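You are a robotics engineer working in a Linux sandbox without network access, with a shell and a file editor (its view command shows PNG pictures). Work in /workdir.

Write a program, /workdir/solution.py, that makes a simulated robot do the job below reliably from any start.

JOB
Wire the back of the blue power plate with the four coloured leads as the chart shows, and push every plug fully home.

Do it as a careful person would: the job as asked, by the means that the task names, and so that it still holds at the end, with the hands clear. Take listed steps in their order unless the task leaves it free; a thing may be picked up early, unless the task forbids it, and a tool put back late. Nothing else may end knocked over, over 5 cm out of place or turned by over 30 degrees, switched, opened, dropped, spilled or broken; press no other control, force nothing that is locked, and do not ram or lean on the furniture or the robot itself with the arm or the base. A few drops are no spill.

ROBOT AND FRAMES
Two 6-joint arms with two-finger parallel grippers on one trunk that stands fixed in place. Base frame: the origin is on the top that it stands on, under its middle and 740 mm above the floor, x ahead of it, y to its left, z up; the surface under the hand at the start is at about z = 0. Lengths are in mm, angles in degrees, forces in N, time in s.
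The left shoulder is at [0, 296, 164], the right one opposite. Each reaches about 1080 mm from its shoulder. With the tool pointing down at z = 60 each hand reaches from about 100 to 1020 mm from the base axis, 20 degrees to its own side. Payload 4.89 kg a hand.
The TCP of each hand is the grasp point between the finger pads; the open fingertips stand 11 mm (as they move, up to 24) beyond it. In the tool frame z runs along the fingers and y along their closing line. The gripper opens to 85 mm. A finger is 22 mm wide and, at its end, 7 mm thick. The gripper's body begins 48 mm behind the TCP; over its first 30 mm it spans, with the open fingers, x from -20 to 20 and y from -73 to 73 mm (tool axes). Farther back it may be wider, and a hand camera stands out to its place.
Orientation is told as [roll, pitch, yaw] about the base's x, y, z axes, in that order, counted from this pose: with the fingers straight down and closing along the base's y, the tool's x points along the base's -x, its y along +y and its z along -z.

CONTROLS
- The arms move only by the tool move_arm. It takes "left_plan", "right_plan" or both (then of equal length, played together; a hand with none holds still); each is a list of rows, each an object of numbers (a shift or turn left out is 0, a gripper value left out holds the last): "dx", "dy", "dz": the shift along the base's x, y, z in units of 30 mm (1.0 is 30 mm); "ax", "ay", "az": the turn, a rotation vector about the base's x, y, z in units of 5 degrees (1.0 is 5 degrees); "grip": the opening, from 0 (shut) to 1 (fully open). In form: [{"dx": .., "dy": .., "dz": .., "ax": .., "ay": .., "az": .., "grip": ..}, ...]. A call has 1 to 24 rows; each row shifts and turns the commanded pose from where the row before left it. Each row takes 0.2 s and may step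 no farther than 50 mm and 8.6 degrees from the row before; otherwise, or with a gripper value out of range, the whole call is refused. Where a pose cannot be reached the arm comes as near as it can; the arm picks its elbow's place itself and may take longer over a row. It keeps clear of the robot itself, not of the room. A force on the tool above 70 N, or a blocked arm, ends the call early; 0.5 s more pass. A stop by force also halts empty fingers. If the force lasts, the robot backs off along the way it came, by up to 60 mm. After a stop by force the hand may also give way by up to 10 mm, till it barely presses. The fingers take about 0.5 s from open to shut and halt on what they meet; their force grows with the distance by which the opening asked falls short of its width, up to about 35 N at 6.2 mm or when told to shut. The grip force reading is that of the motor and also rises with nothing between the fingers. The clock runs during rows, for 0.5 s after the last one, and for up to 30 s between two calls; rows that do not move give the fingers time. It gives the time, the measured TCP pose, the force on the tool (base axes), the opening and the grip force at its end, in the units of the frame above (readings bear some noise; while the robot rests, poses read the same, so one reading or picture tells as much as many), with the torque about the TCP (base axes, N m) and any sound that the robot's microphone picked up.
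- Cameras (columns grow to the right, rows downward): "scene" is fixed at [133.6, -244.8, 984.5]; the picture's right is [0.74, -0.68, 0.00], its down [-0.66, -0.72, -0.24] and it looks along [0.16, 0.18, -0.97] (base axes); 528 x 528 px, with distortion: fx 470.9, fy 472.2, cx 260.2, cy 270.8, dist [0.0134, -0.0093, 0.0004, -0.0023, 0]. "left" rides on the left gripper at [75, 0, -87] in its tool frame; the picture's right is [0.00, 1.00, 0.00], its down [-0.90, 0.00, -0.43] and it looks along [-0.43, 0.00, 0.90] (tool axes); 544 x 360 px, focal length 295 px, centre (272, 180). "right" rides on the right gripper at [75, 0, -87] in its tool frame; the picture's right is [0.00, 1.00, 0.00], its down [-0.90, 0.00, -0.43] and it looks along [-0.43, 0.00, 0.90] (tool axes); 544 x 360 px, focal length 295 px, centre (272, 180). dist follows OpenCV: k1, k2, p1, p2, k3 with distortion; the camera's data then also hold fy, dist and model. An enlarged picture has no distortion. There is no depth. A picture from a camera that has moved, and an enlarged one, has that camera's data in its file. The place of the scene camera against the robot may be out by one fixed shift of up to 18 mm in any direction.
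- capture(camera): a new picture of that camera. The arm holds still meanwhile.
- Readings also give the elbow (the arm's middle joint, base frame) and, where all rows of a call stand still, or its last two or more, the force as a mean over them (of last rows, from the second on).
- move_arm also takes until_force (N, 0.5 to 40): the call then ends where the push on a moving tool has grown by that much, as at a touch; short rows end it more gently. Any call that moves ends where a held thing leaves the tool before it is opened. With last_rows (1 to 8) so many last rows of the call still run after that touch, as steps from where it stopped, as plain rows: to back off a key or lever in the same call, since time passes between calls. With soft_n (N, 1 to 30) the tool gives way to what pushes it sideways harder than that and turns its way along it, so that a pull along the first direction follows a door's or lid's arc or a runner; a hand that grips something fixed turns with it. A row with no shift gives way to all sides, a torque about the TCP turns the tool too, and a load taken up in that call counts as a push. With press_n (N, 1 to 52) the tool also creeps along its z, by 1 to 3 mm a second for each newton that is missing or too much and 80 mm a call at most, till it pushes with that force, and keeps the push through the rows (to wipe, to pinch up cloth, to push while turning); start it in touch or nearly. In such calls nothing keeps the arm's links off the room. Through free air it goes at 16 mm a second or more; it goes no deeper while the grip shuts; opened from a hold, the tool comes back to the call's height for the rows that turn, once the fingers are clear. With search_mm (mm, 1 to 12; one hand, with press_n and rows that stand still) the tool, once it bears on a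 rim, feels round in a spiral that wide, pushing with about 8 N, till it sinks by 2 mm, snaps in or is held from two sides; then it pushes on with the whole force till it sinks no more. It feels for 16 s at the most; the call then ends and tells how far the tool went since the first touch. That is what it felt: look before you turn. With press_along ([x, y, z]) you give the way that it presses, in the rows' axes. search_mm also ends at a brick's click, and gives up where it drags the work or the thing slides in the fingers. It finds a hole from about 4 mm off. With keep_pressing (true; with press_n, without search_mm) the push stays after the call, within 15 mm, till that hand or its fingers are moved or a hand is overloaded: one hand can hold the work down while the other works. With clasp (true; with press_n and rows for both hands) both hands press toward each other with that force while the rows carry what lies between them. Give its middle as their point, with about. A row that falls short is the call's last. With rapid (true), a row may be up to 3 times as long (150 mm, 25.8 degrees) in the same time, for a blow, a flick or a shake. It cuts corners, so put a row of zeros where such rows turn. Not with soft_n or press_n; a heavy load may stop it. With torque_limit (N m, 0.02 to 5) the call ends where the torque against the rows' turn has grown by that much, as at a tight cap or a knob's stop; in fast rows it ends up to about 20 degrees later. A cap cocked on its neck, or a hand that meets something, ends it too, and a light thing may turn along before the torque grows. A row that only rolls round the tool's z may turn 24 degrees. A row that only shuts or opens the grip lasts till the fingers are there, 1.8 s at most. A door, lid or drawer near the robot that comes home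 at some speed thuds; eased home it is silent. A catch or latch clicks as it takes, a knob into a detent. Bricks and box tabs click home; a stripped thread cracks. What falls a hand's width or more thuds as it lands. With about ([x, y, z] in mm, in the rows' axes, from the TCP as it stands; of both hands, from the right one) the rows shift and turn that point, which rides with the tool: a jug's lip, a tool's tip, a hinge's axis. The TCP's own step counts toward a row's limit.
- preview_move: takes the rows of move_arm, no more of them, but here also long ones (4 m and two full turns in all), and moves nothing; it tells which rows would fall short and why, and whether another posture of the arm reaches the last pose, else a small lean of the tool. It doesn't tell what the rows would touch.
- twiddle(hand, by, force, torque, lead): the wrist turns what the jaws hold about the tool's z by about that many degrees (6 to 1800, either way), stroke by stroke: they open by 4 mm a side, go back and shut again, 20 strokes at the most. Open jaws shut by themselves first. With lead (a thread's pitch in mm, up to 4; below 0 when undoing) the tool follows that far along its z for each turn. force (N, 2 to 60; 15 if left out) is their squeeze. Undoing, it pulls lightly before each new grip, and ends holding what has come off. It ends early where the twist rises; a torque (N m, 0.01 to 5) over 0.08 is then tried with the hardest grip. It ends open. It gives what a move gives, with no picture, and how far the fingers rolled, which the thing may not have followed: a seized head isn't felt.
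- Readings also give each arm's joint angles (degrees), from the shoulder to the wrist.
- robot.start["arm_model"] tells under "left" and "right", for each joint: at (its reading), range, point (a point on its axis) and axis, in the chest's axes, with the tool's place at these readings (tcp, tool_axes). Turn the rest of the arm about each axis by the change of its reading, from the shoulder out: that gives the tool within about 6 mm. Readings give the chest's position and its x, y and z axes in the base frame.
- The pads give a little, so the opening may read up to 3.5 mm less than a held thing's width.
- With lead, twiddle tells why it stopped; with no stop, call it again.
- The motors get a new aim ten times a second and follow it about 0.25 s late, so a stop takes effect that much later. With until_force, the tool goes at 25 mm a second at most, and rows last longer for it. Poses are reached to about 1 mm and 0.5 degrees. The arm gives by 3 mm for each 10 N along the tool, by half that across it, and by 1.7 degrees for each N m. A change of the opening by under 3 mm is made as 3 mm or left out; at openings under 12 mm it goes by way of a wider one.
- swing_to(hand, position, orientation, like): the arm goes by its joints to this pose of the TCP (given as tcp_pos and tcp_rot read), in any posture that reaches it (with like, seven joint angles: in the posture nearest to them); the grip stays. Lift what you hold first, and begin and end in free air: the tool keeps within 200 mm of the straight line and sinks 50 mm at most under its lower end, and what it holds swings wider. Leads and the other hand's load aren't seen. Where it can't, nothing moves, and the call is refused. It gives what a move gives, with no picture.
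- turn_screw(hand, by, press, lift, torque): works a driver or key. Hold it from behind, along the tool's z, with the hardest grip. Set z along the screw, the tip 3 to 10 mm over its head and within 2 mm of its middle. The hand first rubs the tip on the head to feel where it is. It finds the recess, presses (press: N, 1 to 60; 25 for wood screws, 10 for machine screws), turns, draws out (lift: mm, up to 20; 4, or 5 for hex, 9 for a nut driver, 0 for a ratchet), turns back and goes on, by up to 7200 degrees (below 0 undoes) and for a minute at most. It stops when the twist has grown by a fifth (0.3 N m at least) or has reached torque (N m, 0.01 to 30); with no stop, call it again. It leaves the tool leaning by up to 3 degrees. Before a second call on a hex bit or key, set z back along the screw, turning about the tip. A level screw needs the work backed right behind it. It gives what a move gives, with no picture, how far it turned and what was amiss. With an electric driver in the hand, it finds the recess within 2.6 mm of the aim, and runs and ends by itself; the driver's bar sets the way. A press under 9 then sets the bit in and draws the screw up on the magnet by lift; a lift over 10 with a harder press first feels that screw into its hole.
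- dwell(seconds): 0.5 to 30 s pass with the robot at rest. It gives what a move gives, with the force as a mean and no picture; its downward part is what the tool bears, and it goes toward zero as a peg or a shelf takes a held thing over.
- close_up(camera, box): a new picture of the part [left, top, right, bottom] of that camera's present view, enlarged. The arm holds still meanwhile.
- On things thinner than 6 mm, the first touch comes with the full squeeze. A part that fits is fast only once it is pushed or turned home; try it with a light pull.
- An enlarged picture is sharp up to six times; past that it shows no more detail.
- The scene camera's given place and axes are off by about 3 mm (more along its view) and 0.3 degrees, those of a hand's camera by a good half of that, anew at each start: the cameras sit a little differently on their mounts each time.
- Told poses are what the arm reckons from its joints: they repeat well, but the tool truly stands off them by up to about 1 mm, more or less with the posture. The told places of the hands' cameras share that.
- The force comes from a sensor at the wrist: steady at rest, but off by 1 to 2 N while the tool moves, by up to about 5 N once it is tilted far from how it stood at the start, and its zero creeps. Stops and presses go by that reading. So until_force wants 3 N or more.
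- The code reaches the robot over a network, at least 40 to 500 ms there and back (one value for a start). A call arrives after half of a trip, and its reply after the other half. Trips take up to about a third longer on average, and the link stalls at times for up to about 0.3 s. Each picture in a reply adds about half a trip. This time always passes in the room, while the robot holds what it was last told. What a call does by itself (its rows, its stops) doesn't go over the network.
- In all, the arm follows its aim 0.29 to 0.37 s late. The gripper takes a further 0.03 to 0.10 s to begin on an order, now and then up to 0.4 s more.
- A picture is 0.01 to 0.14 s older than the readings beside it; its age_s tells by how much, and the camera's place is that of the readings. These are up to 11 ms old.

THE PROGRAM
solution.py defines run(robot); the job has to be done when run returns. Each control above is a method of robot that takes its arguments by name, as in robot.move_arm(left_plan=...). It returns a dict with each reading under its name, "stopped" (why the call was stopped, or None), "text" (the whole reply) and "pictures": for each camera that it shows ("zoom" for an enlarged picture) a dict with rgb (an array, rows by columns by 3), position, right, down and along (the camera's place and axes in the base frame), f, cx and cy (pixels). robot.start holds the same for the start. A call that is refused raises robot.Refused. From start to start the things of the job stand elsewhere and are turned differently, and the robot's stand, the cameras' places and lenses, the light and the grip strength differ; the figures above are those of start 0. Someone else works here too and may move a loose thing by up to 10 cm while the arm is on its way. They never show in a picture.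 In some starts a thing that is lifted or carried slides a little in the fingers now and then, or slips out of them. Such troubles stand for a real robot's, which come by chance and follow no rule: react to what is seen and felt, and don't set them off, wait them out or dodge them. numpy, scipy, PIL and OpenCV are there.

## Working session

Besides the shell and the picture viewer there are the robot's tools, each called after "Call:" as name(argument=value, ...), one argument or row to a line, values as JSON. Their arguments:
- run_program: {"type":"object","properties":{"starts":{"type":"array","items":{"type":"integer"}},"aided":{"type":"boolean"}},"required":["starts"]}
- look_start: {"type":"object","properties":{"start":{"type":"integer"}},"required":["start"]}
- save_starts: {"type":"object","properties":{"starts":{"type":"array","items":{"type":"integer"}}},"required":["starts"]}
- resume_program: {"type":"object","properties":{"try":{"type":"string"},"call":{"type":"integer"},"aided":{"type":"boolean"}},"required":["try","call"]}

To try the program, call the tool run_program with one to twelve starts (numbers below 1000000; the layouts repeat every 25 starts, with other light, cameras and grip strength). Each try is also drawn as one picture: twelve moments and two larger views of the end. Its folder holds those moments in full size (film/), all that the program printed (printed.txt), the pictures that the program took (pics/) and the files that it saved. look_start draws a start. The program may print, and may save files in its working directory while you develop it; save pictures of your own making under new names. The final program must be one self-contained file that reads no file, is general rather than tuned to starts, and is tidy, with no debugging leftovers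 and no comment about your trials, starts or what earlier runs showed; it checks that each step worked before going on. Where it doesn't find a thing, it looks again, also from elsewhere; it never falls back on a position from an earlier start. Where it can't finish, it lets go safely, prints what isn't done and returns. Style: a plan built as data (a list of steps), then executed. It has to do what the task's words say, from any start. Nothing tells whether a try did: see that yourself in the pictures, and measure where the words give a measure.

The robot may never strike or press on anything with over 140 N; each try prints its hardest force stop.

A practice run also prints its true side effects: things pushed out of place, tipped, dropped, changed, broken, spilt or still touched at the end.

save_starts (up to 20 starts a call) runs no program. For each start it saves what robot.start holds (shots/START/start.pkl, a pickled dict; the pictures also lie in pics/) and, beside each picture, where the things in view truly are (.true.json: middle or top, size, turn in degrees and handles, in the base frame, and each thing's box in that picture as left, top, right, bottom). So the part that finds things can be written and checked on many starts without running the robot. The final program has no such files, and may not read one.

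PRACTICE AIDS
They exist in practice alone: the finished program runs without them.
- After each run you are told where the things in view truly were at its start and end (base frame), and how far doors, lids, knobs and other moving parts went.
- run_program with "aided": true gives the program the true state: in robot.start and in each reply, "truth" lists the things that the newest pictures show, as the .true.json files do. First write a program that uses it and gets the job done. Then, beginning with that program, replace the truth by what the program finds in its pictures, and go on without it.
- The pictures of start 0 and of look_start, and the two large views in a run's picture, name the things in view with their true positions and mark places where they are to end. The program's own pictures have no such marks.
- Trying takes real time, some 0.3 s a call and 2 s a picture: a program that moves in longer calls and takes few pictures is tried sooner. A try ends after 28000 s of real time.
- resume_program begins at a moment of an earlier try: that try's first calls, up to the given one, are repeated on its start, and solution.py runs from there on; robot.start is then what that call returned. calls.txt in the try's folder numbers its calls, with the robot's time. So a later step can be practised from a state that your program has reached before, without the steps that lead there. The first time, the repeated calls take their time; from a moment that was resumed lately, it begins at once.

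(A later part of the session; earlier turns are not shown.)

```bash
cd /workdir/dev; cat m90_job.py
```

```text
# ---------------------------------------------------------------- the job

# The wiring chart: each lead with its two terminals.
WIRING = {"yellow": ("switch OUT", "socket L"), "black": ("inlet N", "socket N"),
          "red": ("inlet L", "switch IN"), "green": ("inlet E", "socket E")}
SLACK = 150.0               # how much longer a lead is than the way between its terminals
Meeting = namedtuple("Meeting", "price grip frame path")        # frame: the plug's pose; path: the giver's way there
Step = namedtuple("Step", "title action arguments tries vital", defaults=((), 2, False))


def lead_length(colour):
    return distance(*(TERMINALS[name] for name in WIRING[colour])) + SLACK


class Job:
    """What is known of the bench, and the steps that change it. A step raises Setback if it did not work."""

    def __init__(self, robot):
        self.rig = Rig(robot)
        self.room, self.hands = self.rig.room, self.rig.hands
        self.plate = self.chart = None
        self.fixtures = []          # boxes around the plate and the wooden blocks
        self.seated = {}            # terminal: the pose of the plug in it
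        self.pushed = set()         # terminals whose plugs were felt to be home since a lead was last handled
        self.spots = {}             # colour: places that may hold a loose plug, the likeliest first
        self.mistaken = []          # (colour, place) where a closer look showed no plug
        self.cords = {colour: np.zeros((0, 3)) for colour in WIRING}
        self.attempts = []          # picks that were begun
        self.laid = []              # where the plug in work has been laid down so far

    def free_terminals(self, colour):
        return [name for name in WIRING[colour] if name not in self.seated]

    def next_terminals(self, colour):
        """Where a lead's next plug may go. A terminal that one arm hardly reaches comes first, while the lead is loose."""
        spans = {name: max(distance(apply(self.plate, TERMINALS[name]), hand.arm.base) for hand in self.hands)
                 for name in self.free_terminals(colour)}
        return [max(spans, key=spans.get)] if max(spans.values()) > 900 else list(spans)

    def anchor(self, colour):
        """The place of a lead's plug that is in a terminal, or None."""
        return next((self.seated[name][:3, 3] for name in WIRING[colour] if name in self.seated), None)

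    # ------------------------------------------------------------ getting to know the bench

    def locate_plate(self):
        shot = self.rig.robot.start["pictures"]["scene"]
        guess = blue_middle(View(shot["rgb"], camera_of(shot), shot["f"], (shot["cx"], shot["cy"])))
        for point in ([] if guess is None else [guess]) + [np.array([350.0, y, 0]) for y in (0, -300, 300, -600)]:
            view = self.rig.look(self.hands, point, 420, lambda ray, yaw: angle_between(ray, -UP) / 10 + abs(yaw) / 60)
            self.plate = None if view is None else find_plate(view)
            if self.plate is not None:
                behind = apply(inverse(self.plate), self.room.cells)[..., 1]
                self.room.ground = np.clip((behind - 110) * CHART_SLOPE, LOW, TALL)
                right = self.hands[1]
                self.room.set_rest(right, np.clip(bearing(self.plate[:3, 3] - right.arm.base) - 130, -150, -80))
                return
        raise Setback("the plate is not in sight")

    def calibrate_hand(self, hand):
        views = []

        def cost(ray, yaw):
            return abs(angle_between(ray, -UP) - (28 if views else 0)) / 12 + sum(
                max(0, 90 - abs(wrap(yaw - bearing(view.camera[:, 1])))) / 20
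                + max(0, 30 - angle_between(ray, view.camera[:3, 2])) / 10 for view in views)

        for _ in range(4):
            views += filter(None, [self.rig.look([hand], apply(self.plate, SOCKET_TOP * UP), 260, cost, 230)])
        hand.trim, plate = calibrate(views, self.plate)
        hand.cast = bench_cast(views, plate)
        if hand is self.hands[1]:
            hand.offset = pose(apply(self.plate, SOCKET_TOP * UP) - apply(plate, SOCKET_TOP * UP))
            hand.aim = hand.offset @ hand.aim
        else:
            self.plate = plate
        note("hand", hand.name, "plate", plate[:3, 3], bearing(plate[:, 0]), "offset", hand.offset[:3, 3], "cast", hand.cast)  #D

    def overview(self):
        def cost(ray, yaw):
            return angle_between(ray, -UP) / 8 + abs(wrap(2 * (yaw - bearing(self.plate[:, 1])))) / 80

        points = [apply(self.plate, (u, v, 0)) for u, v in ((230, 90), (230, -80), (0, -80), (-230, -80), (-230, 90), (0, 90))]
        views = list(filter(None, [self.rig.look(self.hands, point, 420, cost) for point in points]))
        if len(views) < 3:
            raise Setback("the bench cannot be viewed")
        return views

    def map_bench(self):
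        views = self.overview()
        self.chart = find_chart(views, self.plate)
        self.fixtures = [(self.plate, *box) for box in PLATE_BOXES] + [(find_block(views, self.plate, end), *BLOCK) for end in (-1, 1)]
        self.room.set_bench(bench_heights(self.room.cells, views, self.plate, self.chart), self.fixtures)
        dump("bench", (self.plate, self.chart, self.room.bench.astype(np.float16)))  #D

    def mind_plugs(self, but=None):
        """Keep the hands clear of all plugs but the one at this place."""
        boxes = [(frame, *box) for frame in self.seated.values() for box in PLUG_BOXES]
        boxes += [(pose(spot), (-10, -10, 0), (10, 10, 6))
                  for colour, spots in self.spots.items() for spot in spots[:len(self.free_terminals(colour))]]
        self.room.set_things([box for box in boxes if but is None or distance(box[0][:3, 3], but) > 12])

    # ------------------------------------------------------------ finding plugs

    def doubt(self, colour, spot):
        """How unlikely it is that a patch of this colour at this place is a plug."""
        reach = distance(spot, self.plate[:3, 3])
        return (0.3 * sum(name == colour and distance(spot, place) < 15 for name, place in self.mistaken)
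                + 0.4 * (self.room.height(spot, self.room.bench) > (spot[2] + 4 if reach < 280 else 20))
                + 0.5 * ramp(reach, 340, 500) + 0.2 * ramp(spot[2] - self.room.height(spot, self.room.bench), 20, 50))

    def survey(self):
        views = self.overview()
        for colour, terminals in WIRING.items():
            anchors = [self.seated[name][:3, 3] for name in terminals if name in self.seated]
            spots = [(share - self.doubt(colour, spot), spot)
                     for spot, share in plug_spots(without_lookalikes(views, colour, self.plate, self.chart), colour)
                     if all(distance(spot, frame[:3, 3]) > 16 for frame in self.seated.values())
                     and all(distance(spot, anchor) < lead_length(colour) + 30 for anchor in anchors)]
            spots.sort(key=lambda option: -option[0])
            self.spots[colour] = [spot for share, spot in spots if share > 0.25 and len(anchors) < 2]
            note("spots", colour, [(*np.round(apply(inverse(self.plate), p)).astype(int).tolist(), round(float(s), 2)) for s, p in spots if s > 0.2][:6])  #D

    def note_cords(self, views, point, radius):
        """Bring the known cord points up to date around a point."""
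        for colour, known in self.cords.items():
            seen = cord_points(without_lookalikes(views, colour, self.plate, self.chart), colour, self.plate)
            stale = (np.linalg.norm((known - point)[:, :2], axis=1) < radius) | (cdist(known, seen).min(axis=1, initial=99) < 4)
            self.cords[colour] = np.vstack([known[~stale], seen])

    def cords_of(self, colours, clear_of=()):
        """The known points on these leads, but for those on the plugs with these poses."""
        points = np.vstack([self.cords[colour] for colour in colours])
        for frame in clear_of:
            local = apply(inverse(frame), points)
            points = points[np.any(np.abs(local - (0, 2.5, 0)) > BODY + (2, 4.5, 1), axis=1) & (gap_to_segment(local, 0 * PIN_TIP, PIN_TIP) > 2.5)]
        return points

    def examine(self, colour, spot):
        """The plug at about this place, from a close look; None if there is none."""
        views = self.rig.look_around(self.hands, spot, 240, 160)
        if len(views) < 2:
            return None
        plain = without_lookalikes(views, colour, self.plate, self.chart)
        for view, frame in itertools.product(plain, self.seated.values()):
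            view.hide(apply(frame, box_corners(*PLUG_BOXES[0])))
        plug = fit_plug(views, colour, spot, plain)
        trace_plug("examine", plug, views, self.plate)  #D
        self.note_cords(views, spot, 80)
        if plug and plug.score > 0.55 and all(distance(plug.position, frame[:3, 3]) > 11 for frame in self.seated.values()):
            if plug.score > 0.7:
                self.room.set_bench(self.room.without_patch(plug.position), self.fixtures)
                self.mind_plugs()
            return plug
        return None

    def loose_plugs(self, colour):
        """The loose plugs of a lead, wherever they lie."""
        self.survey()
        self.mind_plugs()
        plugs, count = [], len(self.free_terminals(colour))
        for spot in self.spots[colour][:count + 2]:
            if len(plugs) < count and all(distance(spot, plug.position) > 14 for plug in plugs):
                plug = self.examine(colour, spot)
                if plug is None:
                    self.mistaken.append((colour, spot))
                elif all(distance(plug.position, other.position) > 8 for other in plugs):
                    plugs.append(plug)
        if not plugs:
            raise Setback(f"no loose {colour} plug is in sight")
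        self.spots[colour] = [plug.position for plug in plugs]
        return plugs

    def inspect_plate(self):
        """See where the cords run over the plate, and forget those plugs that have left their terminals."""
        middle = apply(self.plate, SOCKET_TOP * UP)
        views = self.rig.look_around(self.hands, middle, 320, 250)
        if len(views) < 2:
            raise Setback("the plate cannot be viewed")
        self.note_cords(views, middle, 135)
        for name in list(self.seated):
            if any(terminal_pixel(view, self.plate, TERMINALS[name], 2) is not None for view in views):
                note("LOST", name)  #D
                del self.seated[name]

    # ------------------------------------------------------------ choosing

    def other_cords(self, colour):
        return self.cords_of([other for other in WIRING if other != colour], self.seated.values())

    def pinches_of(self, colour, stretches, plug=None):
        others = self.other_cords(colour)

        def cost(tcp, opening):
            repeats = sum(distance(pinch.tcp, tcp) < 10 and np.trace(pinch.tcp[:3, :3].T @ tcp[:3, :3]) > 2.7 for pinch in self.attempts)
            return 2 * cord_price(tcp, opening, others) + 2 * repeats

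        return list_pinches(self.room, self.hands, stretches, cost, plug)

    def stretches_by(self, plug, length):
        """A plug's pin, and pieces of its cord up to this far from the plug."""
        self.mind_plugs(but=plug.position)
        own, core, pin = self.cords_of([plug.colour], [plug.frame]), apply(plug.frame, PLUG_CORE), apply(plug.frame, PIN_LINE)
        line = trace_cord(own, plug.frame, length)
        own = np.vstack([own, line[cdist(line, own).min(axis=1, initial=99) > 3]])
        stretches = [Stretch(0, pin, (8, 9.5, 5, 2), np.vstack([own, core]))]
        for k in range(1, len(line) - 7, 2):
            piece = line[k:k + 8]
            bend = gap_to_segment(piece, piece[0], piece[-1]).max()
            stretches.append(Stretch(1.5 + k / 6 + bend / 2, piece, (0,), np.vstack([own[cdist(own, piece).min(axis=1) > 5], core, pin[::2]])))
        return stretches

    def seats_for(self, hand, grip, colour):
        """The seats that a hand can bring a plug to with this grip: (price, terminal, pose)."""
        cords = self.other_cords(colour)

        def surcharge(_, seat):
            tcp = seat @ grip.tool
            return (max(self.room.strain(hand, place, RELEASE_OPENING) for place in (shifted(tcp, -2 * UP), tcp @ pose(-STANDOFF * UP)))
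                    + 0.7 * cord_price(tcp, RELEASE_OPENING, cords))

        return list(by_price([(price, terminal, seat) for terminal in self.next_terminals(colour)
                              for price, seat in list_seats(self.plate, terminal, self.seated)], surcharge))

    def reception_price(self, taker, tcp, seats):
        """The price for a taker to close on a plug at this pose and to turn to the handiest of these seats."""
        price = self.room.strain(taker, tcp, GRIP_OPENING, 0)
        if price < np.inf:
            roll = taker.arm.joints(tcp)[5]
            price = (max(price, self.room.strain(taker, tcp @ pose(-2 * STANDOFF * UP), GRIP_OPENING, 0))
                     + min((cost + abs(turned - roll) / 90 for cost, turned in seats), default=np.inf))
        return price

    def meeting_spots(self, colour, origin):
        """Places over the plate where a plug may change hands: (price, place)."""
        anchor, terminals, spots = self.anchor(colour), self.next_terminals(colour), []
        for u, v in itertools.product(range(-200, 201, 50), (-110, -55, 0, 55, 110)):
            spot = apply(self.plate, (u, v, 150))
            price = (distance(spot, origin) + min(distance((u, v, 150), TERMINALS[name]) for name in terminals)) / 150
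            if anchor is None:
                spots.append((price, spot))
            elif distance(spot, anchor) < lead_length(colour) - 50:
                spots.append((price + (110 - v * cord_side(terminals[0])) / 150, spot))
        chosen = []
        for price, spot in by_price(spots):
            if all(distance(spot, other) > 70 for _, other in chosen):
                chosen.append((price, spot))
        return chosen[:10]

    def plan_meeting(self, giver, start, held, colour):
        """The best way for a giver at this pose to hold out a plug that sits like this in its hand; or None."""
        taker, frame, options = giver.partner, start @ held, []
        spots, roll = self.meeting_spots(colour, frame[:3, 3]), giver.arm.joints(start)[5]
        for grip in itertools.islice(fitting_grips(held), 4):
            seats = [(price + self.drag_price(colour, frame, seat), taker.arm.joints(seat @ grip.tool)[5])
                     for price, _, seat in self.seats_for(taker, grip, colour)]
            if seats:
                least = min(seats)[0]
                seats = [(price - least, turned) for price, turned in seats]
                options += [(grip.price + least + price + extra, grip, pose(spot, rotation @ frame[:3, :3]), seats)
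                            for price, rotation in meeting_turns(start, frame @ grip.tool) for extra, spot in spots]

        def surcharge(grip, goal, seats):
< truncated lines 266-386 >
...       raise Setback("the lead is caught")

    def way_back(self, hand):
        """The pose to which a hand can draw back along its fingers."""
        ways = [hand.aim @ pose(-back * UP) for back in (2 * STANDOFF, STANDOFF, 25)]
        return next((way for way in ways if self.room.passable(hand, [ways[-1], way], RELEASE_OPENING, 0)), ways[-1])

    def let_go(self, hand):
        hand.grip(max(RELEASE_OPENING, hand.opening + 5))
        hand.follow([self.way_back(hand)], 0.4)

    def lay_down(self, hand, colour):
        """Put whatever a hand holds of a lead on the bench, or as low as it gets, and let go."""
        self.rig.make_room(hand)
        with self.room.standing(hand.partner, hand.partner.aim, hand.partner.opening):
            path = self.plan_laying(hand, hand.aim, colour) if hand.holding else None
            if path is not None:
                with contextlib.suppress(Setback):
                    self.carry(hand, colour, path)
            lower = [shifted(hand.aim, -drop * UP) for drop in range(0, 200, 5)]
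            clear = list(itertools.takewhile(lambda tcp: self.room.strain(hand, shifted(tcp, -12 * UP), RELEASE_OPENING) < np.inf, lower))
            if hand.holding and len(clear) > 2:
                hand.follow(clear[-1:], 0.5, until_force=5)
            self.laid.append(hand.aim[:3, 3])
            note("laid", hand.name, apply(inverse(self.plate), hand.aim[:3, 3]).round(), hand.opening)  #D
            self.let_go(hand)

    def see_held(self, giver, colour, expected):
        """The pose of the plug that a giver holds out."""
        point = expected[:3, 3]

        def blocked(ray):
            return 7 * ramp(gap_to_hand(giver.aim, CORD_WIDTH, point + np.outer(np.arange(-160, 160, 4), ray)), 9, -4)

        views = [self.rig.picture(giver, point, 80)] if apply(inverse(giver.aim), point)[0] > 0 else []
        if views and held_by_pin(inverse(giver.aim) @ expected) and abs(giver.opening - CORD_WIDTH) < 0.5:
            plug = track_plug(views, colour, expected, (0.5, 100.0))
            trace_plug("by pin", plug, views, self.plate, expected, expected)  #D
            if plug.score > 0.6 and distance(plug.position, point) < 3 and np.linalg.norm(turn_between(expected, plug.frame)) < 10:
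                return expected
        views = self.rig.look_around([giver.partner], point, 230, 110, views, blocked)
        if len(views) < 2:
            raise Setback("the plug that is held out cannot be viewed")
        plug = track_plug(views, colour, expected)
        if plug.score < 0.72:
            plug = max(filter(None, [plug, fit_plug(views, colour, point, views)]), key=lambda fit: fit.score)
        trace_plug("held", plug, views, self.plate, expected, expected)  #D
        if plug.score < 0.5:
            raise Setback("the plug that is held out is not in sight")
        return plug.frame

    def receive(self, taker, colour, frame):
        """Close a taker's fingers on the plug that its partner holds out. Returns the grip and the delivery, or None."""
        giver, room = taker.partner, self.room
        for grip in fitting_grips(inverse(giver.tcp) @ frame):
            tcp = frame @ grip.tool
            far = tcp @ pose(-2 * STANDOFF * UP)
            if room.strain(taker, tcp, GRIP_OPENING, 0) == np.inf or not room.passable(taker, [tcp, far], GRIP_OPENING, 0):
                continue
            with room.standing(giver, room.rests[giver], OPEN):
                delivery = self.plan_delivery(taker, tcp, grip, colour)
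            with room.standing(taker, tcp, PLUG_WIDTH):
                free_to_go = delivery and room.route(giver, self.way_back(giver), room.rests[giver], OPEN)
            if free_to_go and self.rig.travel(taker, far, GRIP_OPENING) and taker.can_reach([tcp]):
                arrived = taker.follow([tcp @ pose(-25 * UP)], 0.5) and taker.creep(tcp, 6)
                if arrived and abs(taker.grip(0) - PLUG_WIDTH) < 1.3:
                    note("received", round(bearing(grip.tool[:, 2])), taker.opening)  #D
                    return grip, delivery
                note("MISSED", arrived, taker.opening)  #D
                self.let_go(taker)
                break
        return None

    def hand_over(self, giver, colour, meeting):
        """Pass the plug by which a giver has pinched the cord to its partner. Returns the grip and the delivery."""
        for _ in range(3):
            self.carry(giver, colour, meeting.path)
            with self.room.standing(giver, giver.aim, CORD_WIDTH):
                frame = self.see_held(giver, colour, meeting.frame)
                received = self.receive(giver.partner, colour, frame)
            if received:
                with self.room.standing(giver.partner, giver.partner.aim, PLUG_WIDTH):
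                    self.let_go(giver)
                return received
            meeting = self.plan_meeting(giver, giver.aim, inverse(giver.aim) @ frame, colour)
            if meeting is None:
                break
        raise Setback("the plug cannot be handed over")

    def true_grip(self, hand, grip, colour):
        """The grip as a picture of the held plug shows it."""
        expected = hand.tcp @ inverse(grip.tool)
        view = hand.picture(expected[:3, 3], 60)
        plug = track_plug([view], colour, expected, (0.5, 5000.0))
        trace_plug("in hand", plug, [view], self.plate, expected, hand.tcp)  #D
        return grip._replace(tool=inverse(plug.frame) @ hand.tcp) if plug.score > 0.45 else grip

    def cord_in_way(self, hand, grip, seat):
        """Where a cord lies under the plug that a hand holds just over its seat, as a shift from the hole; or None."""
        hole = apply(seat, (BODY[0] - 3, 0, 0))

        def blocked(ray):
            return 9 * ramp(gap_to_hand(hand.aim, PLUG_WIDTH, hole - np.outer(np.arange(30, 200, 4), ray)), 12, -2)

        views = [self.rig.picture(hand, hole, 60)]
        with self.room.standing(hand, hand.aim, PLUG_WIDTH):
            views = self.rig.look_around([hand.partner], hole, 260, 60, views, blocked)
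        found = cords_under(views, seat, hand.tcp @ inverse(grip.tool))
        trace_under(views, seat, hand.tcp @ inverse(grip.tool), found)  #D
        points = max(found.values(), key=len)
        return seat[:3, :3] @ (points.mean(axis=0) * (0, 1, 1)) if len(points) > 25 else None

    def sweep(self, hand, start, shift):
        """With the pin of a held plug just over the terminal, brush from one offset by a shift and come back."""
        here = hand.aim
        for part in (1, 0.75, 0.5):
            path = [shifted(here, step) for step in (10 * UP, start + 10 * UP, start, start + part * shift, 0 * UP)]
            if self.room.passable(hand, path, PLUG_WIDTH):
                if not hand.follow([step for step in path for _ in range(2)], 0.15, until_force=7):
                    hand.follow([shifted(hand.aim, 10 * UP), shifted(here, 10 * UP)], 0.3)
                return

    def insert(self, hand, grip, colour, seat):
        """Feel a held plug into a terminal with no cord under it, and push till it holds there."""
        for reach in (5, 9):
            seen = self.true_grip(hand, grip, colour)
            if self.room.strain(hand, shifted(seat @ seen.tool, 4 * UP), PLUG_WIDTH) == np.inf:
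                seen = grip
            tcp = seat @ seen.tool
            hand.follow([shifted(tcp, HOVER * UP)], 0.4)
            for back, length in SWEEPS + [(0, 0)]:
                hand.creep(shifted(tcp, SKIM * UP), 5)
                cord = self.cord_in_way(hand, seen, seat)
                if cord is None:
                    break
                if not length or not self.rig.make_room(hand):
                    raise Setback("a cord lies across the terminal")
                self.sweep(hand, cord - back * unit(cord), length * unit(cord))
            felt = hand.press(20, search_mm=reach)
            if "sank" in felt and "snap" not in felt:
                hand.press(28)
            proud = hand.tcp[2, 3] - tcp[2, 3]
            note("inserted", hand.tcp[:3, 3] - tcp[:3, 3], "snap" in felt, "sank" in felt or None)  #D
            self.rig.make_room(hand)
            if "snap" in felt or ("sank" in felt and -7 < proud < 7.5):
                return
            hand.follow([shifted(hand.aim, (HOVER - proud) * UP)], 0.3)
            hand.aim = hand.tcp
        raise Setback("the plug does not go in")

    def push_on(self, terminal):
        """Push on the back of a plug with shut fingers. Returns how proud it stood at the first touch and under the push."""
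        seat = self.seated[terminal]
        top, cords = seat[:3, 3] + (BODY[0] + finger_reach(0)) * UP, self.cords_of(WIRING, self.seated.values())

        def surcharge(hand, tcp):
            price = self.room.strain(hand, shifted(tcp, 2.5 * UP), 0)
            if price == np.inf or next(self.room.exits(hand, shifted(tcp, 30 * UP), 0), None) is None:
                return np.inf
            return price + abs(hand.arm.joints(tcp)[5] - hand.joints[5]) / 100

        poses = [(price, pose(top, turn(yaw * UP) @ TOOL_DOWN) @ pose(shift)) for yaw in range(0, 360, 30) for price, shift in PUSH_SHIFTS]
        options = [(price + 2 * cord_price(tcp, 0, cords) + 3 * self.rig.resting(hand), hand, tcp) for price, tcp in poses for hand in self.hands]
        for _, hand, tcp in itertools.islice(by_price(options, surcharge, 0.5), 8):
            if self.rig.travel(hand, shifted(tcp, 30 * UP), 0):
                heights = [-np.inf] * 2
                if not hand.creep(shifted(tcp, -4 * UP), 5):
                    heights[0] = hand.tcp[2, 3] - tcp[2, 3]
                    hand.press(50)
                    heights[1] = hand.tcp[2, 3] - tcp[2, 3]
                hand.send([{"dz": 1}] * 2 + [{"dz": 0}])
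                hand.aim = hand.tcp
                note("pressed", terminal, *heights)  #D
                return heights
        raise Setback("no hand can get to the terminal")

    def press_home(self, terminal):
        """Push a plug home, and feel by its height that it is. Returns whether it was firmly home before the push."""
        if terminal not in self.seated:
            raise Setback("no plug is in it")
        self.mind_plugs()
        touched, pushed = self.push_on(terminal)
        if pushed < -3:
            del self.seated[terminal]
            raise Setback("the plug is not in its terminal")
        return pushed < 1.6 and touched - pushed < 0.9

    def unplug(self, terminal):
        """Draw a plug just out of its terminal. Returns the hand that holds it, the grip and the seat."""
        seat, cords = self.seated[terminal], self.cords_of(WIRING, self.seated.values())
        self.mind_plugs(but=seat[:3, 3])

        def surcharge(hand, grip):
            tcp = seat @ grip.tool
            return (max(self.room.strain(hand, place, RELEASE_OPENING) for place in (shifted(tcp, -2 * UP), tcp @ pose(-STANDOFF * UP)))
                    + cord_price(tcp, RELEASE_OPENING, cords))

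        for _, hand, grip in itertools.islice(by_price([(grip.price, hand, grip) for hand in self.hands for grip in GRIPS], surcharge), 6):
            tcp = seat @ grip.tool
            if self.rig.travel(hand, tcp @ pose(-STANDOFF * UP), RELEASE_OPENING):
                if hand.creep(shifted(tcp, 2 * UP), 8) and abs(hand.grip(0) - PLUG_WIDTH) < 1.3:
                    del self.seated[terminal]
                    hand.follow([shifted(tcp, SKIM * UP)], 0.03)
                    return hand, grip, seat
                self.let_go(hand)
        raise Setback("a plug that is not home cannot be drawn out")

    def plug_in(self, colour):
        """Take up a loose plug of a lead and put it home in its terminal."""
        self.inspect_plate()
        plug, pinch, meeting = self.choose_pinch(self.loose_plugs(colour))
        self.take(pinch, plug)
        self.spots[colour] = [spot for spot in self.spots[colour] if distance(spot, plug.position) > 8]
        holder = pinch.hand
        if meeting is None:
            self.lay_down(holder, colour)
            raise Setback("the plug could only be laid in a handier place")
        try:
            grip, (terminal, seat, path) = self.hand_over(holder, colour, meeting)
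            holder = holder.partner
            note("deliver", terminal, round(bearing((inverse(self.plate) @ seat)[:, 1])))  #D
            self.carry(holder, colour, path)
            self.insert(holder, grip, colour, seat)
        except Setback:
            self.lay_down(holder, colour)
            raise
        self.seated[terminal] = seat
        self.laid.clear()
        self.let_go(holder)
        self.press_home(terminal)

    def connect(self, colour, count):
        """See to it that this many plugs of a lead are in their terminals."""
        for _ in range(len(self.free_terminals(colour)) + count - 2):
            self.plug_in(colour)

    def confirm(self, terminal):
        """Push a plug home once more, if any lead was handled since its last push."""
        if terminal not in self.pushed:
            self.press_home(terminal)

    def finish(self):
        self.mind_plugs()
        if not all([self.rig.make_room(hand) for hand in self.hands]):
            raise Setback("a hand is not clear")

    def plan(self):
        """The steps of the job. The wiring comes round again for any plug that was missed or has come out."""
        prepare = ([Step("raise the arms", self.rig.clear_start), Step("find the plate", self.locate_plate, vital=True)]
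                   + [Step(f"calibrate the {hand.name} hand", self.calibrate_hand, (hand,), 3, True) for hand in self.hands]
                   + [Step("map the bench", self.map_bench, vital=True)])
        wire = [Step(f"connect plug {count} of the {colour} lead", self.connect, (colour, count), 5) for colour in WIRING for count in (1, 2)]
        check = [Step("look the plate over", self.inspect_plate)]
        press = [Step(f"push home the plug of {terminal}", self.confirm, (terminal,)) for terminal in TERMINALS]
        return prepare + wire + check + wire + press + wire + press


def attempt(step):
    """Try a step as often as it allows. Returns why it did not work, or None."""
    for _ in range(step.tries):
        trace_step(step)  #D
        try:
            return step.action(*step.arguments)
        except Setback as setback:
            note("SETBACK", setback)  #D
            reason = setback
    return reason


def run(robot):
    job, outcomes = Job(robot), {}
    _state["job"] = job  #D
    for step in job.plan():
        if skip_step(job, step): continue  #D
        outcomes[step.title] = attempt(step)
        if step.vital and outcomes[step.title]:
            outcomes["wire the plate"] = "it could not be begun"
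            break
    outcomes["draw the hands clear"] = attempt(Step("draw the hands clear", job.finish))
    for title, reason in outcomes.items():
        if reason:
            print(f"Not done: {title} ({reason}).")
```

```bash
cd /workdir/dev; sed -n 262,392p m90_job.py
```

```text
                options += [(grip.price + least + price + extra, grip, pose(spot, rotation @ frame[:3, :3]), seats)
                            for price, rotation in meeting_turns(start, frame @ grip.tool) for extra, spot in spots]

        def surcharge(grip, goal, seats):
            tcp = goal @ inverse(held)
            price = np.inf if taker.arm.joints(goal @ grip.tool) is None else self.room.strain(giver, tcp, RELEASE_OPENING)
            if price == np.inf:
                return price
            with self.room.standing(giver, tcp, CORD_WIDTH):
                price += abs(giver.arm.joints(tcp)[5] - roll) / 200 + self.reception_price(taker, goal @ grip.tool, seats)
            return price if price == np.inf else price + self.room.strain(giver, tcp @ pose(-2 * STANDOFF * UP), RELEASE_OPENING) / 2

        for price, grip, goal, _ in itertools.islice(by_price(options, surcharge, 1.5), 8):
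            path = carry_path(self.room, giver, start, goal @ inverse(held), CORD_WIDTH)
            if path is not None:
                return Meeting(price, grip, goal, path)
        return None

    def drag_price(self, colour, frame, seat):
        """A price for how far a lead's other plug is dragged if the one at this pose goes to that seat."""
        return sum(3 * ramp(distance(spot, seat[:3, 3]) - lead_length(colour), -70, 130)
                   for spot in self.spots[colour] if distance(spot, frame[:3, 3]) > 10)

    def plan_delivery(self, taker, start, grip, colour):
        """The best seat for a plug that a taker at this pose holds: (terminal, seat, path); or None."""
        roll, anchor = taker.arm.joints(start)[5], self.anchor(colour)
        seats = by_price(self.seats_for(taker, grip, colour), lambda _, seat: abs(taker.arm.joints(seat @ grip.tool)[5] - roll) / 90
                         + self.drag_price(colour, start, seat))
        for _, terminal, seat in itertools.islice(seats, 8):
            aside = [apply(self.plate, (TERMINALS[terminal][0], cord_side(terminal) * v, 115)) for v in (150, 115, 80)]
            detours = [[point] for point in aside if anchor is not None and distance(point, anchor) < lead_length(colour) - 45]
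            path = carry_path(self.room, taker, start, shifted(seat @ grip.tool, HOVER * UP), PLUG_WIDTH, detours + [[]])
            if path is not None:
                return terminal, seat, path
        return None

    def plan_laying(self, hand, start, colour):
        """A path on which a hand at this pose lays what it holds of a lead where it can be taken well; or None."""
        spots = apply(self.plate, lattice(range(-280, 341, 20), range(-230, 181, 15), [6]).reshape(-1, 3))
        room_around = self.room.height(spots, ndimage.distance_transform_edt(self.room.ground < 3) * self.room.CELL)
        anchor = self.anchor(colour)
        stretch = np.linalg.norm(spots - (self.plate[:3, 3] if anchor is None else anchor), axis=1) - lead_length(colour)
        prices = (3 * ramp(room_around, 65, 25) + np.maximum(0, stretch + 60) / 60 + np.linalg.norm(spots - start[:3, 3], axis=1) / 250
                  + 3 * ramp(cdist(spots, self.other_cords(colour)).min(axis=1, initial=99), 50, 10))
        for place in self.laid:
            prices += 2 * ramp(np.linalg.norm(spots - place, axis=1), 80, 30)
        allowed = (room_around > 24) & ((stretch < -55) | (anchor is None))
        givers = [taker.partner for taker in self.hands
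                  if any(self.seats_for(taker, grip, colour) for grip in GRIPS if grip.price == 0)] or self.hands

        def access(spot):
            return min(8, *(lean / 20 + sum(self.room.strain(giver, pose(spot + z * UP, leaning(giver, spot, lean, yaw)), 22) for z in (30, 140))
                            for giver in givers for lean in (0, 25) for yaw in (0, 120, 240)))

        for _, spot in itertools.islice(by_price(zip(prices[allowed], spots[allowed]), access), 40):
            for swing in (0, -45, 45, -90, 90):
                tcp = pose(spot + (finger_reach(0) + 10) * UP, turn(swing * UP) @ upright(start)[:3, :3])
                if self.room.strain(hand, tcp, RELEASE_OPENING) < np.inf:
                    path = carry_path(self.room, hand, start, tcp, PLUG_WIDTH)
                    if path is not None:
                        return path
        return None

    def choose_pinch(self, plugs):
        """The best way to go on with one of these plugs: (plug, pinch, meeting). With no meeting it is first laid elsewhere."""
        options = [(pinch.price + 4 * ramp(plug.score, 0.75, 0.5), plug, pinch)
                   for plug in plugs for pinch in self.pinches_of(plug.colour, self.stretches_by(plug, 65), plug)]
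        best, choice = 30, None
        for price, plug, pinch in by_price(options):
            if price + 3 < best:
                self.mind_plugs(but=plug.position)
                meeting = self.plan_meeting(pinch.hand, pinch.tcp, once_pinched(inverse(pinch.tcp) @ plug.frame), plug.colour)
                if meeting is not None and price + meeting.price < best:
                    best, choice = price + meeting.price, (plug, pinch, meeting)
        if choice is None or choice[1].price > 7 + 2 * len(self.laid):
            for price, plug, pinch in by_price((pinch.price, plug, pinch) for plug in plugs
                                               for pinch in self.pinches_of(plug.colour, self.stretches_by(plug, 120))):
                if (choice is None or price < choice[1].price - 2) and self.plan_laying(pinch.hand, pinch.tcp, plug.colour):
                    choice = plug, pinch, None
                    break
        if choice is None:
            raise Setback("the fingers cannot get at the lead")
        self.mind_plugs(but=choice[0].position)
        trace_choice(choice, self.plate)  #D
        return choice

    # ------------------------------------------------------------ handling a lead

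    def take(self, pinch, plug=None):
        """Close the fingers on a cord, after a last look at its plug from close by."""
        _, hand, tcp, opening = pinch
        self.attempts.append(pinch)
        self.pushed.clear()
        if not (self.rig.travel(hand, tcp @ pose(-STANDOFF * UP), opening) and hand.can_reach([tcp])):
            raise Setback("the hand cannot get to the lead")
        if plug is not None:
            view = hand.picture(plug.position, 75)
            seen = track_plug([view], plug.colour, plug.frame, (0.5, 150.0))
            shift, ray = seen.position - plug.position, unit(plug.position - view.camera[:3, 3])
            trace_plug("before grip", seen, [view], self.plate, plug.frame)  #D
            if seen.score < 0.5 * plug.score or np.linalg.norm(shift) > 4:
                raise Setback("the plug is not where it was")
            tcp = shifted(tcp, (shift - ray * shift[2] / ray[2]) * 0.7)
        hand.follow([tcp @ pose(-14 * UP)], 0.4)
        hand.creep(tcp, 7)
        hand.grip(0)
        note("pinched", hand.tcp[:3, 3] - tcp[:3, 3], hand.opening)  #D
        if not hand.holding:
            self.let_go(hand)
            raise Setback("the fingers did not close on the cord")

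    def carry(self, hand, colour, path):
        """Move what a hand holds of a lead along a path, without pulling on the lead."""
        start = hand.aim
        if not self.rig.make_room(hand):
            raise Setback("the other hand is in the way")
        self.cords[colour] = np.zeros((0, 3))
        arrived = hand.follow(path, 0.7, until_force=9)
        if not hand.holding:
            raise Setback("the lead slipped out of the fingers")
        if not arrived:
            steps = [start] + subdivide([start] + path, 10, 5)
            here = np.argmin([distance(apply(step, 100 * BALL), apply(hand.aim, 100 * BALL)) for step in steps])
            hand.follow(steps[here::-1][:4], 0.4)
            raise Setback("the lead is caught")

    def way_back(self, hand):
        """The pose to which a hand can draw back along its fingers."""
        ways = [hand.aim @ pose(-back * UP) for back in (2 * STANDOFF, STANDOFF, 25)]
        return next((way for way in ways if self.room.passable(hand, [ways[-1], way], RELEASE_OPENING, 0)), ways[-1])
```

```bash
cd /workdir/dev; cat m80_rig.py m81_plan.py
```

```text
# ---------------------------------------------------------------- travelling and looking

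class Rig:
    """The robot as a whole: one hand travels and looks while the other rests or holds still."""

    def __init__(self, robot):
        readings = dict(robot.start)
        self.robot, self.hands = robot, [Hand(robot, name, readings) for name in HANDS]
        self.hands[0].partner, self.hands[1].partner = self.hands[::-1]
        self.room = Room(self.hands)

    def clear_start(self):
        for hand in self.hands:
            high = raised(hand.aim, 420)
            hand.follow([high, high] + joint_path(hand.arm, high, self.room.rests[hand]), 1.5)

    def resting(self, hand):
        return distance(hand.aim, self.room.rests[hand]) < 8

    def drive(self, hand, target, opening):
        path = self.room.route(hand, hand.aim, target, opening)
        if path is None: note("NO ROUTE", hand.name, hand.aim[:3, 3], target[:3, 3])  #D
        return path is not None and hand.follow(with_pauses(hand.aim, path), 2.0, opening)

    def make_room(self, hand):
        """Send a hand's partner to rest, unless it is meant to stand where it is. Returns whether that worked."""
        place = self.room.stances[hand.partner].tcp
        with self.room.standing(hand, hand.aim, hand.opening):
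            return distance(hand.partner.aim, place) < 8 or any(self.drive(hand.partner, place, OPEN) for _ in range(2))

    def travel(self, hand, target, opening=OPEN):
        """Bring an empty hand to a pose. Returns whether it got there."""
        return self.make_room(hand) and self.drive(hand, target, opening)

    def viewpoints(self, hands, point, span, cost):
        """Clear poses that aim a camera at a point, the handiest first. cost(ray, yaw) rates each outlook."""
        def surcharge(hand, tcp):
            price = self.room.strain(hand, tcp, OPEN) / 3
            return price if price < np.inf and self.room.in_sight(hand, hand.arm.joints(tcp), (tcp @ hand.mount)[:3, 3], point) else np.inf

        options = []
        rays = [turn(tilt * heading(a)) @ -UP for tilt, step in ((0, 360), (14, 60), (28, 30), (42, 30), (55, 20))
                for a in range(0, 360, step)]
        for ray, yaw in itertools.product(rays, range(-180, 180, 30)):
            price = cost(ray, yaw)
            for hand, stretch in itertools.product(hands if price < 12 else (), (1, 1.35, 1.8)):
                tcp = pose(point - span * stretch * ray, axes_from(ray, heading(yaw + 90))) @ inverse(hand.mount)
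                joints = hand.arm.joints(tcp)
                if joints is not None and tcp[2, 3] > 125:
                    options.append((price + 4 * (stretch - 1) + distance(joints, hand.joints) / 200 + 1.5 * self.resting(hand), hand, tcp))
        return by_price(options, surcharge)

    def look(self, hands, point, span, cost, width=None):
        """A picture of a point from about this far away, by whichever of these hands is best placed; or None."""
        for _, hand, tcp in itertools.islice(self.viewpoints(hands, point, span, cost), 8):
            if self.travel(hand, tcp):
                return self.picture(hand, None if width is None else point, width)
        return None

    def picture(self, hand, point=None, width=None):
        """A view from where a hand stands, with the robot's own parts marked as hiding what is behind them."""
        view = hand.picture(point, width)
        for *middle, radius in self.room.body(hand, hand.joints):
            view.hide(middle + 1.25 * radius * BALL)
        for low, high in hand_boxes(round(hand.partner.opening)):
            view.hide(apply(hand.partner.tcp, box_corners(low, high)))
        return view

    def look_around(self, hands, point, span, width, views=(), blocked=lambda ray: 0):
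        """Bring these pictures of a point up to three, from above and from different sides."""
        views, blocked = list(views), functools.cache(blocked)

        def cost(ray, _):
            rays = [unit(point - view.camera[:3, 3]) for view in views]
            price = abs(angle_between(ray, -UP) - (28 if rays else 0)) / 10 + blocked(tuple(ray))
            price += sum(max(0, 26 - angle_between(ray, other)) / 2 for other in rays)
            return price + (25 * max(0, 0.18 - abs(np.linalg.det([ray, *rays]))) if len(rays) == 2 else 0)

        for _ in range(3 - len(views)):
            views += filter(None, [self.look(hands, point, span, cost, width)])
        return views


def with_pauses(start, path):
    """The path with a halt at each sharp corner, so that the arm does not cut it."""
    result = []
    for before, here, after in zip([start] + path, path, path[1:] + path[-1:]):
        inward, outward = here[:3, 3] - before[:3, 3], after[:3, 3] - here[:3, 3]
        sharp = here is not after and np.linalg.norm(inward) > 5 and angle_between(inward, outward) > 40
        result += [here] * (1 + sharp)
    return result


# ---------------------------------------------------------------- ways to hold and carry a lead
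# One hand, the giver, pinches a plug's pin, or the cord beside it, and holds the plug out.
# The other, the taker, grips the plug from behind by its broad faces and puts it into its terminal.

Grip = namedtuple("Grip", "price tool")                 # tool: the tool's pose in the plug's frame
Pinch = namedtuple("Pinch", "price hand tcp opening")
Stretch = namedtuple("Stretch", "price line shifts spared")     # a pin or piece of cord to pinch, and points not to touch
CORD_WIDTH, PLUG_WIDTH = 4.0, 2 * BODY[2]
GRIP_OPENING, RELEASE_OPENING = 23.0, 19.0
HANDOVER_MOMENTS = ([(CORD_WIDTH, 0, GRIP_OPENING, back) for back in (0, 15, 35)]       # each hand's opening and way back
                    + [(RELEASE_OPENING, back, PLUG_WIDTH, 0) for back in (0, 20, 45)])
PINCH_SETTINGS = ((22.0, 0, 0), (14.0, 0, 0.8), (14.0, 2.5, 1.5), (14.0, -2.5, 1.5))     # opening, shift aside, price
STANDOFF = 50.0             # how far the fingers come and go along their own length
HOVER = 26.0                # how far over its seat a plug is checked before it goes in
SKIM = 11.3                 # how far over its seat a plug's pin just clears the terminal
SWEEPS = [(7, 32), (7, 45), (-7, -45), (7, 45)]     # brushing a cord off: how far before it to begin, how far to go
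PUSH_SHIFTS = [(0, (0, 0, 0)), (1.5, (9, 0, 0)), (1.5, (-9, 0, 0)), (2, (0, 5, 0)), (2, (0, -5, 0))]       # price, fingers off centre
PLUG_BOXES = [(-BODY - 1, BODY + 1), ((BOOT_X - 3, 7, -3.5), (BOOT_X + 3, 15, 3.5))]
PLUG_CORE = box_skin(1.5 - BODY, BODY - 1.5, 4)
PIN_LINE = np.outer(np.linspace(11, 18, 8), (1, 0, 0))


def list_grips():
    grips = []
    for slant, edge, side in itertools.product(range(-30, 61, 15), (5, 8, 11), (-1, 1)):
        along, across = heading(slant), heading(slant + 90)
        tip = np.array([3.5, edge, 0]) - 11 * np.abs(across)
        grips.append(Grip((slant / 35) ** 2 + (11 - edge) / 10,
                          pose(tip - finger_reach(PLUG_WIDTH) * along, axes_from(along, side * across))))
    return grips


GRIPS = list_grips()


def fitting_grips(held):
    """The grips that keep clear of a giver who holds the plug at this pose (in its tool frame), the best first."""
    def tightness(tool):
        gap = np.inf
        for giver, back, taker, behind in HANDOVER_MOMENTS:
            gap = min(gap, gap_to_hand(inverse(held @ tool @ pose(-behind * UP)) @ pose(-back * UP), giver, hand_skin(round(taker))))
            if gap < 1:
                return np.inf
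        return 2 * ramp(gap, 5, 1)

    known = []
    for price, tool in by_price(GRIPS, tightness):
        if not any(np.allclose(tool[:3, :3], axes) for axes in known):
            known.append(tool[:3, :3])
            yield Grip(price, tool)


def pinch_poses(room, stretch):
    """Ways (price, tool pose, opening) to put the fingertips around a stretch, with the tool's x along it."""
    middle, along = stretch.line.mean(axis=0), unit(stretch.line[-1] - stretch.line[0])
    square = axes_from(along, -UP + 1e-6)[:, ::-1] * [1, -1, 1]
    for roll, pitch, skew in itertools.product(range(-180, 180, 15), range(-60, 61, 15), (0, -15, 15)):
        axes = square @ turn([roll, 0, 0]) @ turn([0, pitch, 0]) @ turn(skew * UP)
        price = stretch.price + 6 * (1 + axes[2, 2]) + (pitch / 40) ** 2 + abs(skew) / 15
        for (opening, aside, extra), shift in itertools.product(PINCH_SETTINGS, stretch.shifts if axes[2, 2] < -0.6 else ()):
            tip = middle + axes @ (shift, aside, 5)
            tips = tip + lattice((-11, 0, 11), (-opening / 2 - 7, 0, opening / 2 + 7), [0]).reshape(-1, 3) @ axes.T
            tip = tip + axes[:, 2] * max(0, (room.height(tips) - tips[:, 2]).max()) / axes[2, 2]
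            x, _, z = ((stretch.line - tip) @ axes).T
            hold = ramp(-z, 0.5, 4) @ (np.abs(x) < 11)
            if hold > 1.5:
                yield price + extra + 4 * ramp(hold, 5.5, 1.5), pose(tip - finger_reach(opening) * axes[:, 2], axes), opening


def list_pinches(room, hands, stretches, cost, plug=None):
    """The best clear pinch of one of these stretches for each hand and side of its camera.

    cost(tcp, opening) rates what else is in the way. If a plug is given, the other hand should be able to get at it.
    """
    def surcharge(hand, tcp, opening, spared):
        price = cord_price(tcp, opening, spared) + cost(tcp, opening)
        for place in (shifted(tcp, 1.5 * UP), tcp @ pose(-STANDOFF * UP)):
            price = price + room.strain(hand, place, opening) / 2 if price < 12 else np.inf
        if price < np.inf:
            skin = apply(shifted(tcp, 1.5 * UP), hand_skin(round(opening)))
            price += min(2, sum(np.any(skin[:, 2] < room.height(skin + 2 * heading(a))) for a in range(0, 360, 90)))
            if plug is not None:
                price += min(next(fitting_grips(once_pinched(inverse(tcp) @ plug.frame)), Grip(5, None)).price, 5)
        return price

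    ways, pinches = [(*way, stretch.spared) for stretch in stretches for way in pinch_poses(room, stretch)], []
    for hand, flip in itertools.product(hands, (0, 180)):
        flipped = pose(axes=turn(flip * UP))
        options = [(price + (flip == 0), hand, tcp @ flipped, *rest) for price, tcp, *rest in ways]
        pinches += [Pinch(*best[:4]) for best in itertools.islice(by_price(options, surcharge, 0.3), 1)]
    return pinches


def leaning(hand, point, lean, yaw):
    """Tool axes for a hand whose fingers lean away from its arm's base, toward a point."""
    return turn(lean * unit(np.cross(point - hand.arm.base, UP))) @ turn(yaw * UP) @ TOOL_DOWN


def held_by_pin(held):
    return bool(np.all(np.abs(apply(held, PIN_LINE[-2]) - 12 * UP) < (11, 4, 12)))


def once_pinched(held):
    """How a plug at this pose in the tool frame sits once the fingers have shut: a pin comes to lie flat between them."""
    if not held_by_pin(held):
        return held
    middle = apply(held, PIN_LINE.mean(axis=0))
    return shifted(turned_about(held, middle, turn_onto(held[:3, 0], held[:3, 0] * [1, 0, 1])), middle * [0, -1, 0])


def seat_frame(plate, terminal, angle):
    """The pose of a plug that is home in a terminal, with its boot at this angle to the plate's length."""
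    return plate @ pose(TERMINALS[terminal] + BODY[0] * UP, np.column_stack([-UP, heading(angle), heading(angle - 90)]))


def list_seats(plate, terminal, taken):
    """The poses for a plug in a terminal, each with a price that is low where the cord leads away from the others."""
    hole, seats = TERMINALS[terminal], []
    for angle in range(0, 360, 15):
        way = heading(angle)
        crowding = sum(ramp(gap_to_segment(other, hole, hole + 55 * way), 30, 8) * (2 if name in taken else 5)
                       for name, other in TERMINALS.items() if name != terminal)
        seats.append((crowding + 2 * (1 - way[1] * cord_side(terminal)), seat_frame(plate, terminal, angle)))
    return seats


def cord_side(terminal):
    """On which side of the plate the slack of a terminal's lead is to lie."""
    return -1 if TERMINALS[terminal][1] < 0 else 1


def meeting_turns(start, taker):
    """Turns (price, rotation) that bring a giver at this pose and a taker at that pose to share the lean between them."""
    between = np.degrees(Rotation.from_matrix(turn_onto(start[:3, 2], taker[:3, 2])).as_rotvec())
    for share, sway, swing in itertools.product((0.5, 0.35, 0.65), (0, -0.35, 0.35), range(-180, 180, 20)):
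        down = turn(share * between) @ start[:3, 2] + sway * unit(between)
        yield 3 * abs(share - 0.5) + 2 * abs(sway) + abs(swing) / 150, turn(swing * UP) @ turn_onto(down, -UP)


def carry_path(room, hand, start, end, width, detours=((),)):
    """A low, clear path for a hand with a lead, by way of the first of the detours that works; or None."""
    shortest = wrap(bearing(upright(end)[:, 0]) - bearing(upright(start)[:, 0]))
    for swing, detour, level, part in itertools.product((shortest, shortest - np.copysign(360, shortest)), detours,
                                                        (CRUISE, 125, 190), (0, 1)):
        rise, sink = ([tcp, raised(tcp, min(level, max(tcp[2, 3] + 25, 115))), raised(blend(tcp, upright(tcp), part), level)]
                      for tcp in (start, end))
        stops = np.array([rise[2][:3, 3], *([x, y, level] for x, y, _ in detour), sink[2][:3, 3]])
        run = np.cumsum(np.append(0, np.linalg.norm(np.diff(stops, axis=0), axis=1) + 1))
        unswung = pose(axes=turn(-swing * UP)) @ sink[2]
        across = [pose([np.interp(at, run / run[-1], stops[:, k]) for k in range(3)],
                       turn(swing * at * UP) @ blend(rise[2], unswung, at)[:3, :3])
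                  for at in np.unique(np.append(run[1:] / run[-1], (0.2, 0.4, 0.6, 0.8)))]
        path = rise[:2] + across + sink[::-1]
        if room.passable(hand, path, width):
            return without_repeats(path)
    return None
```

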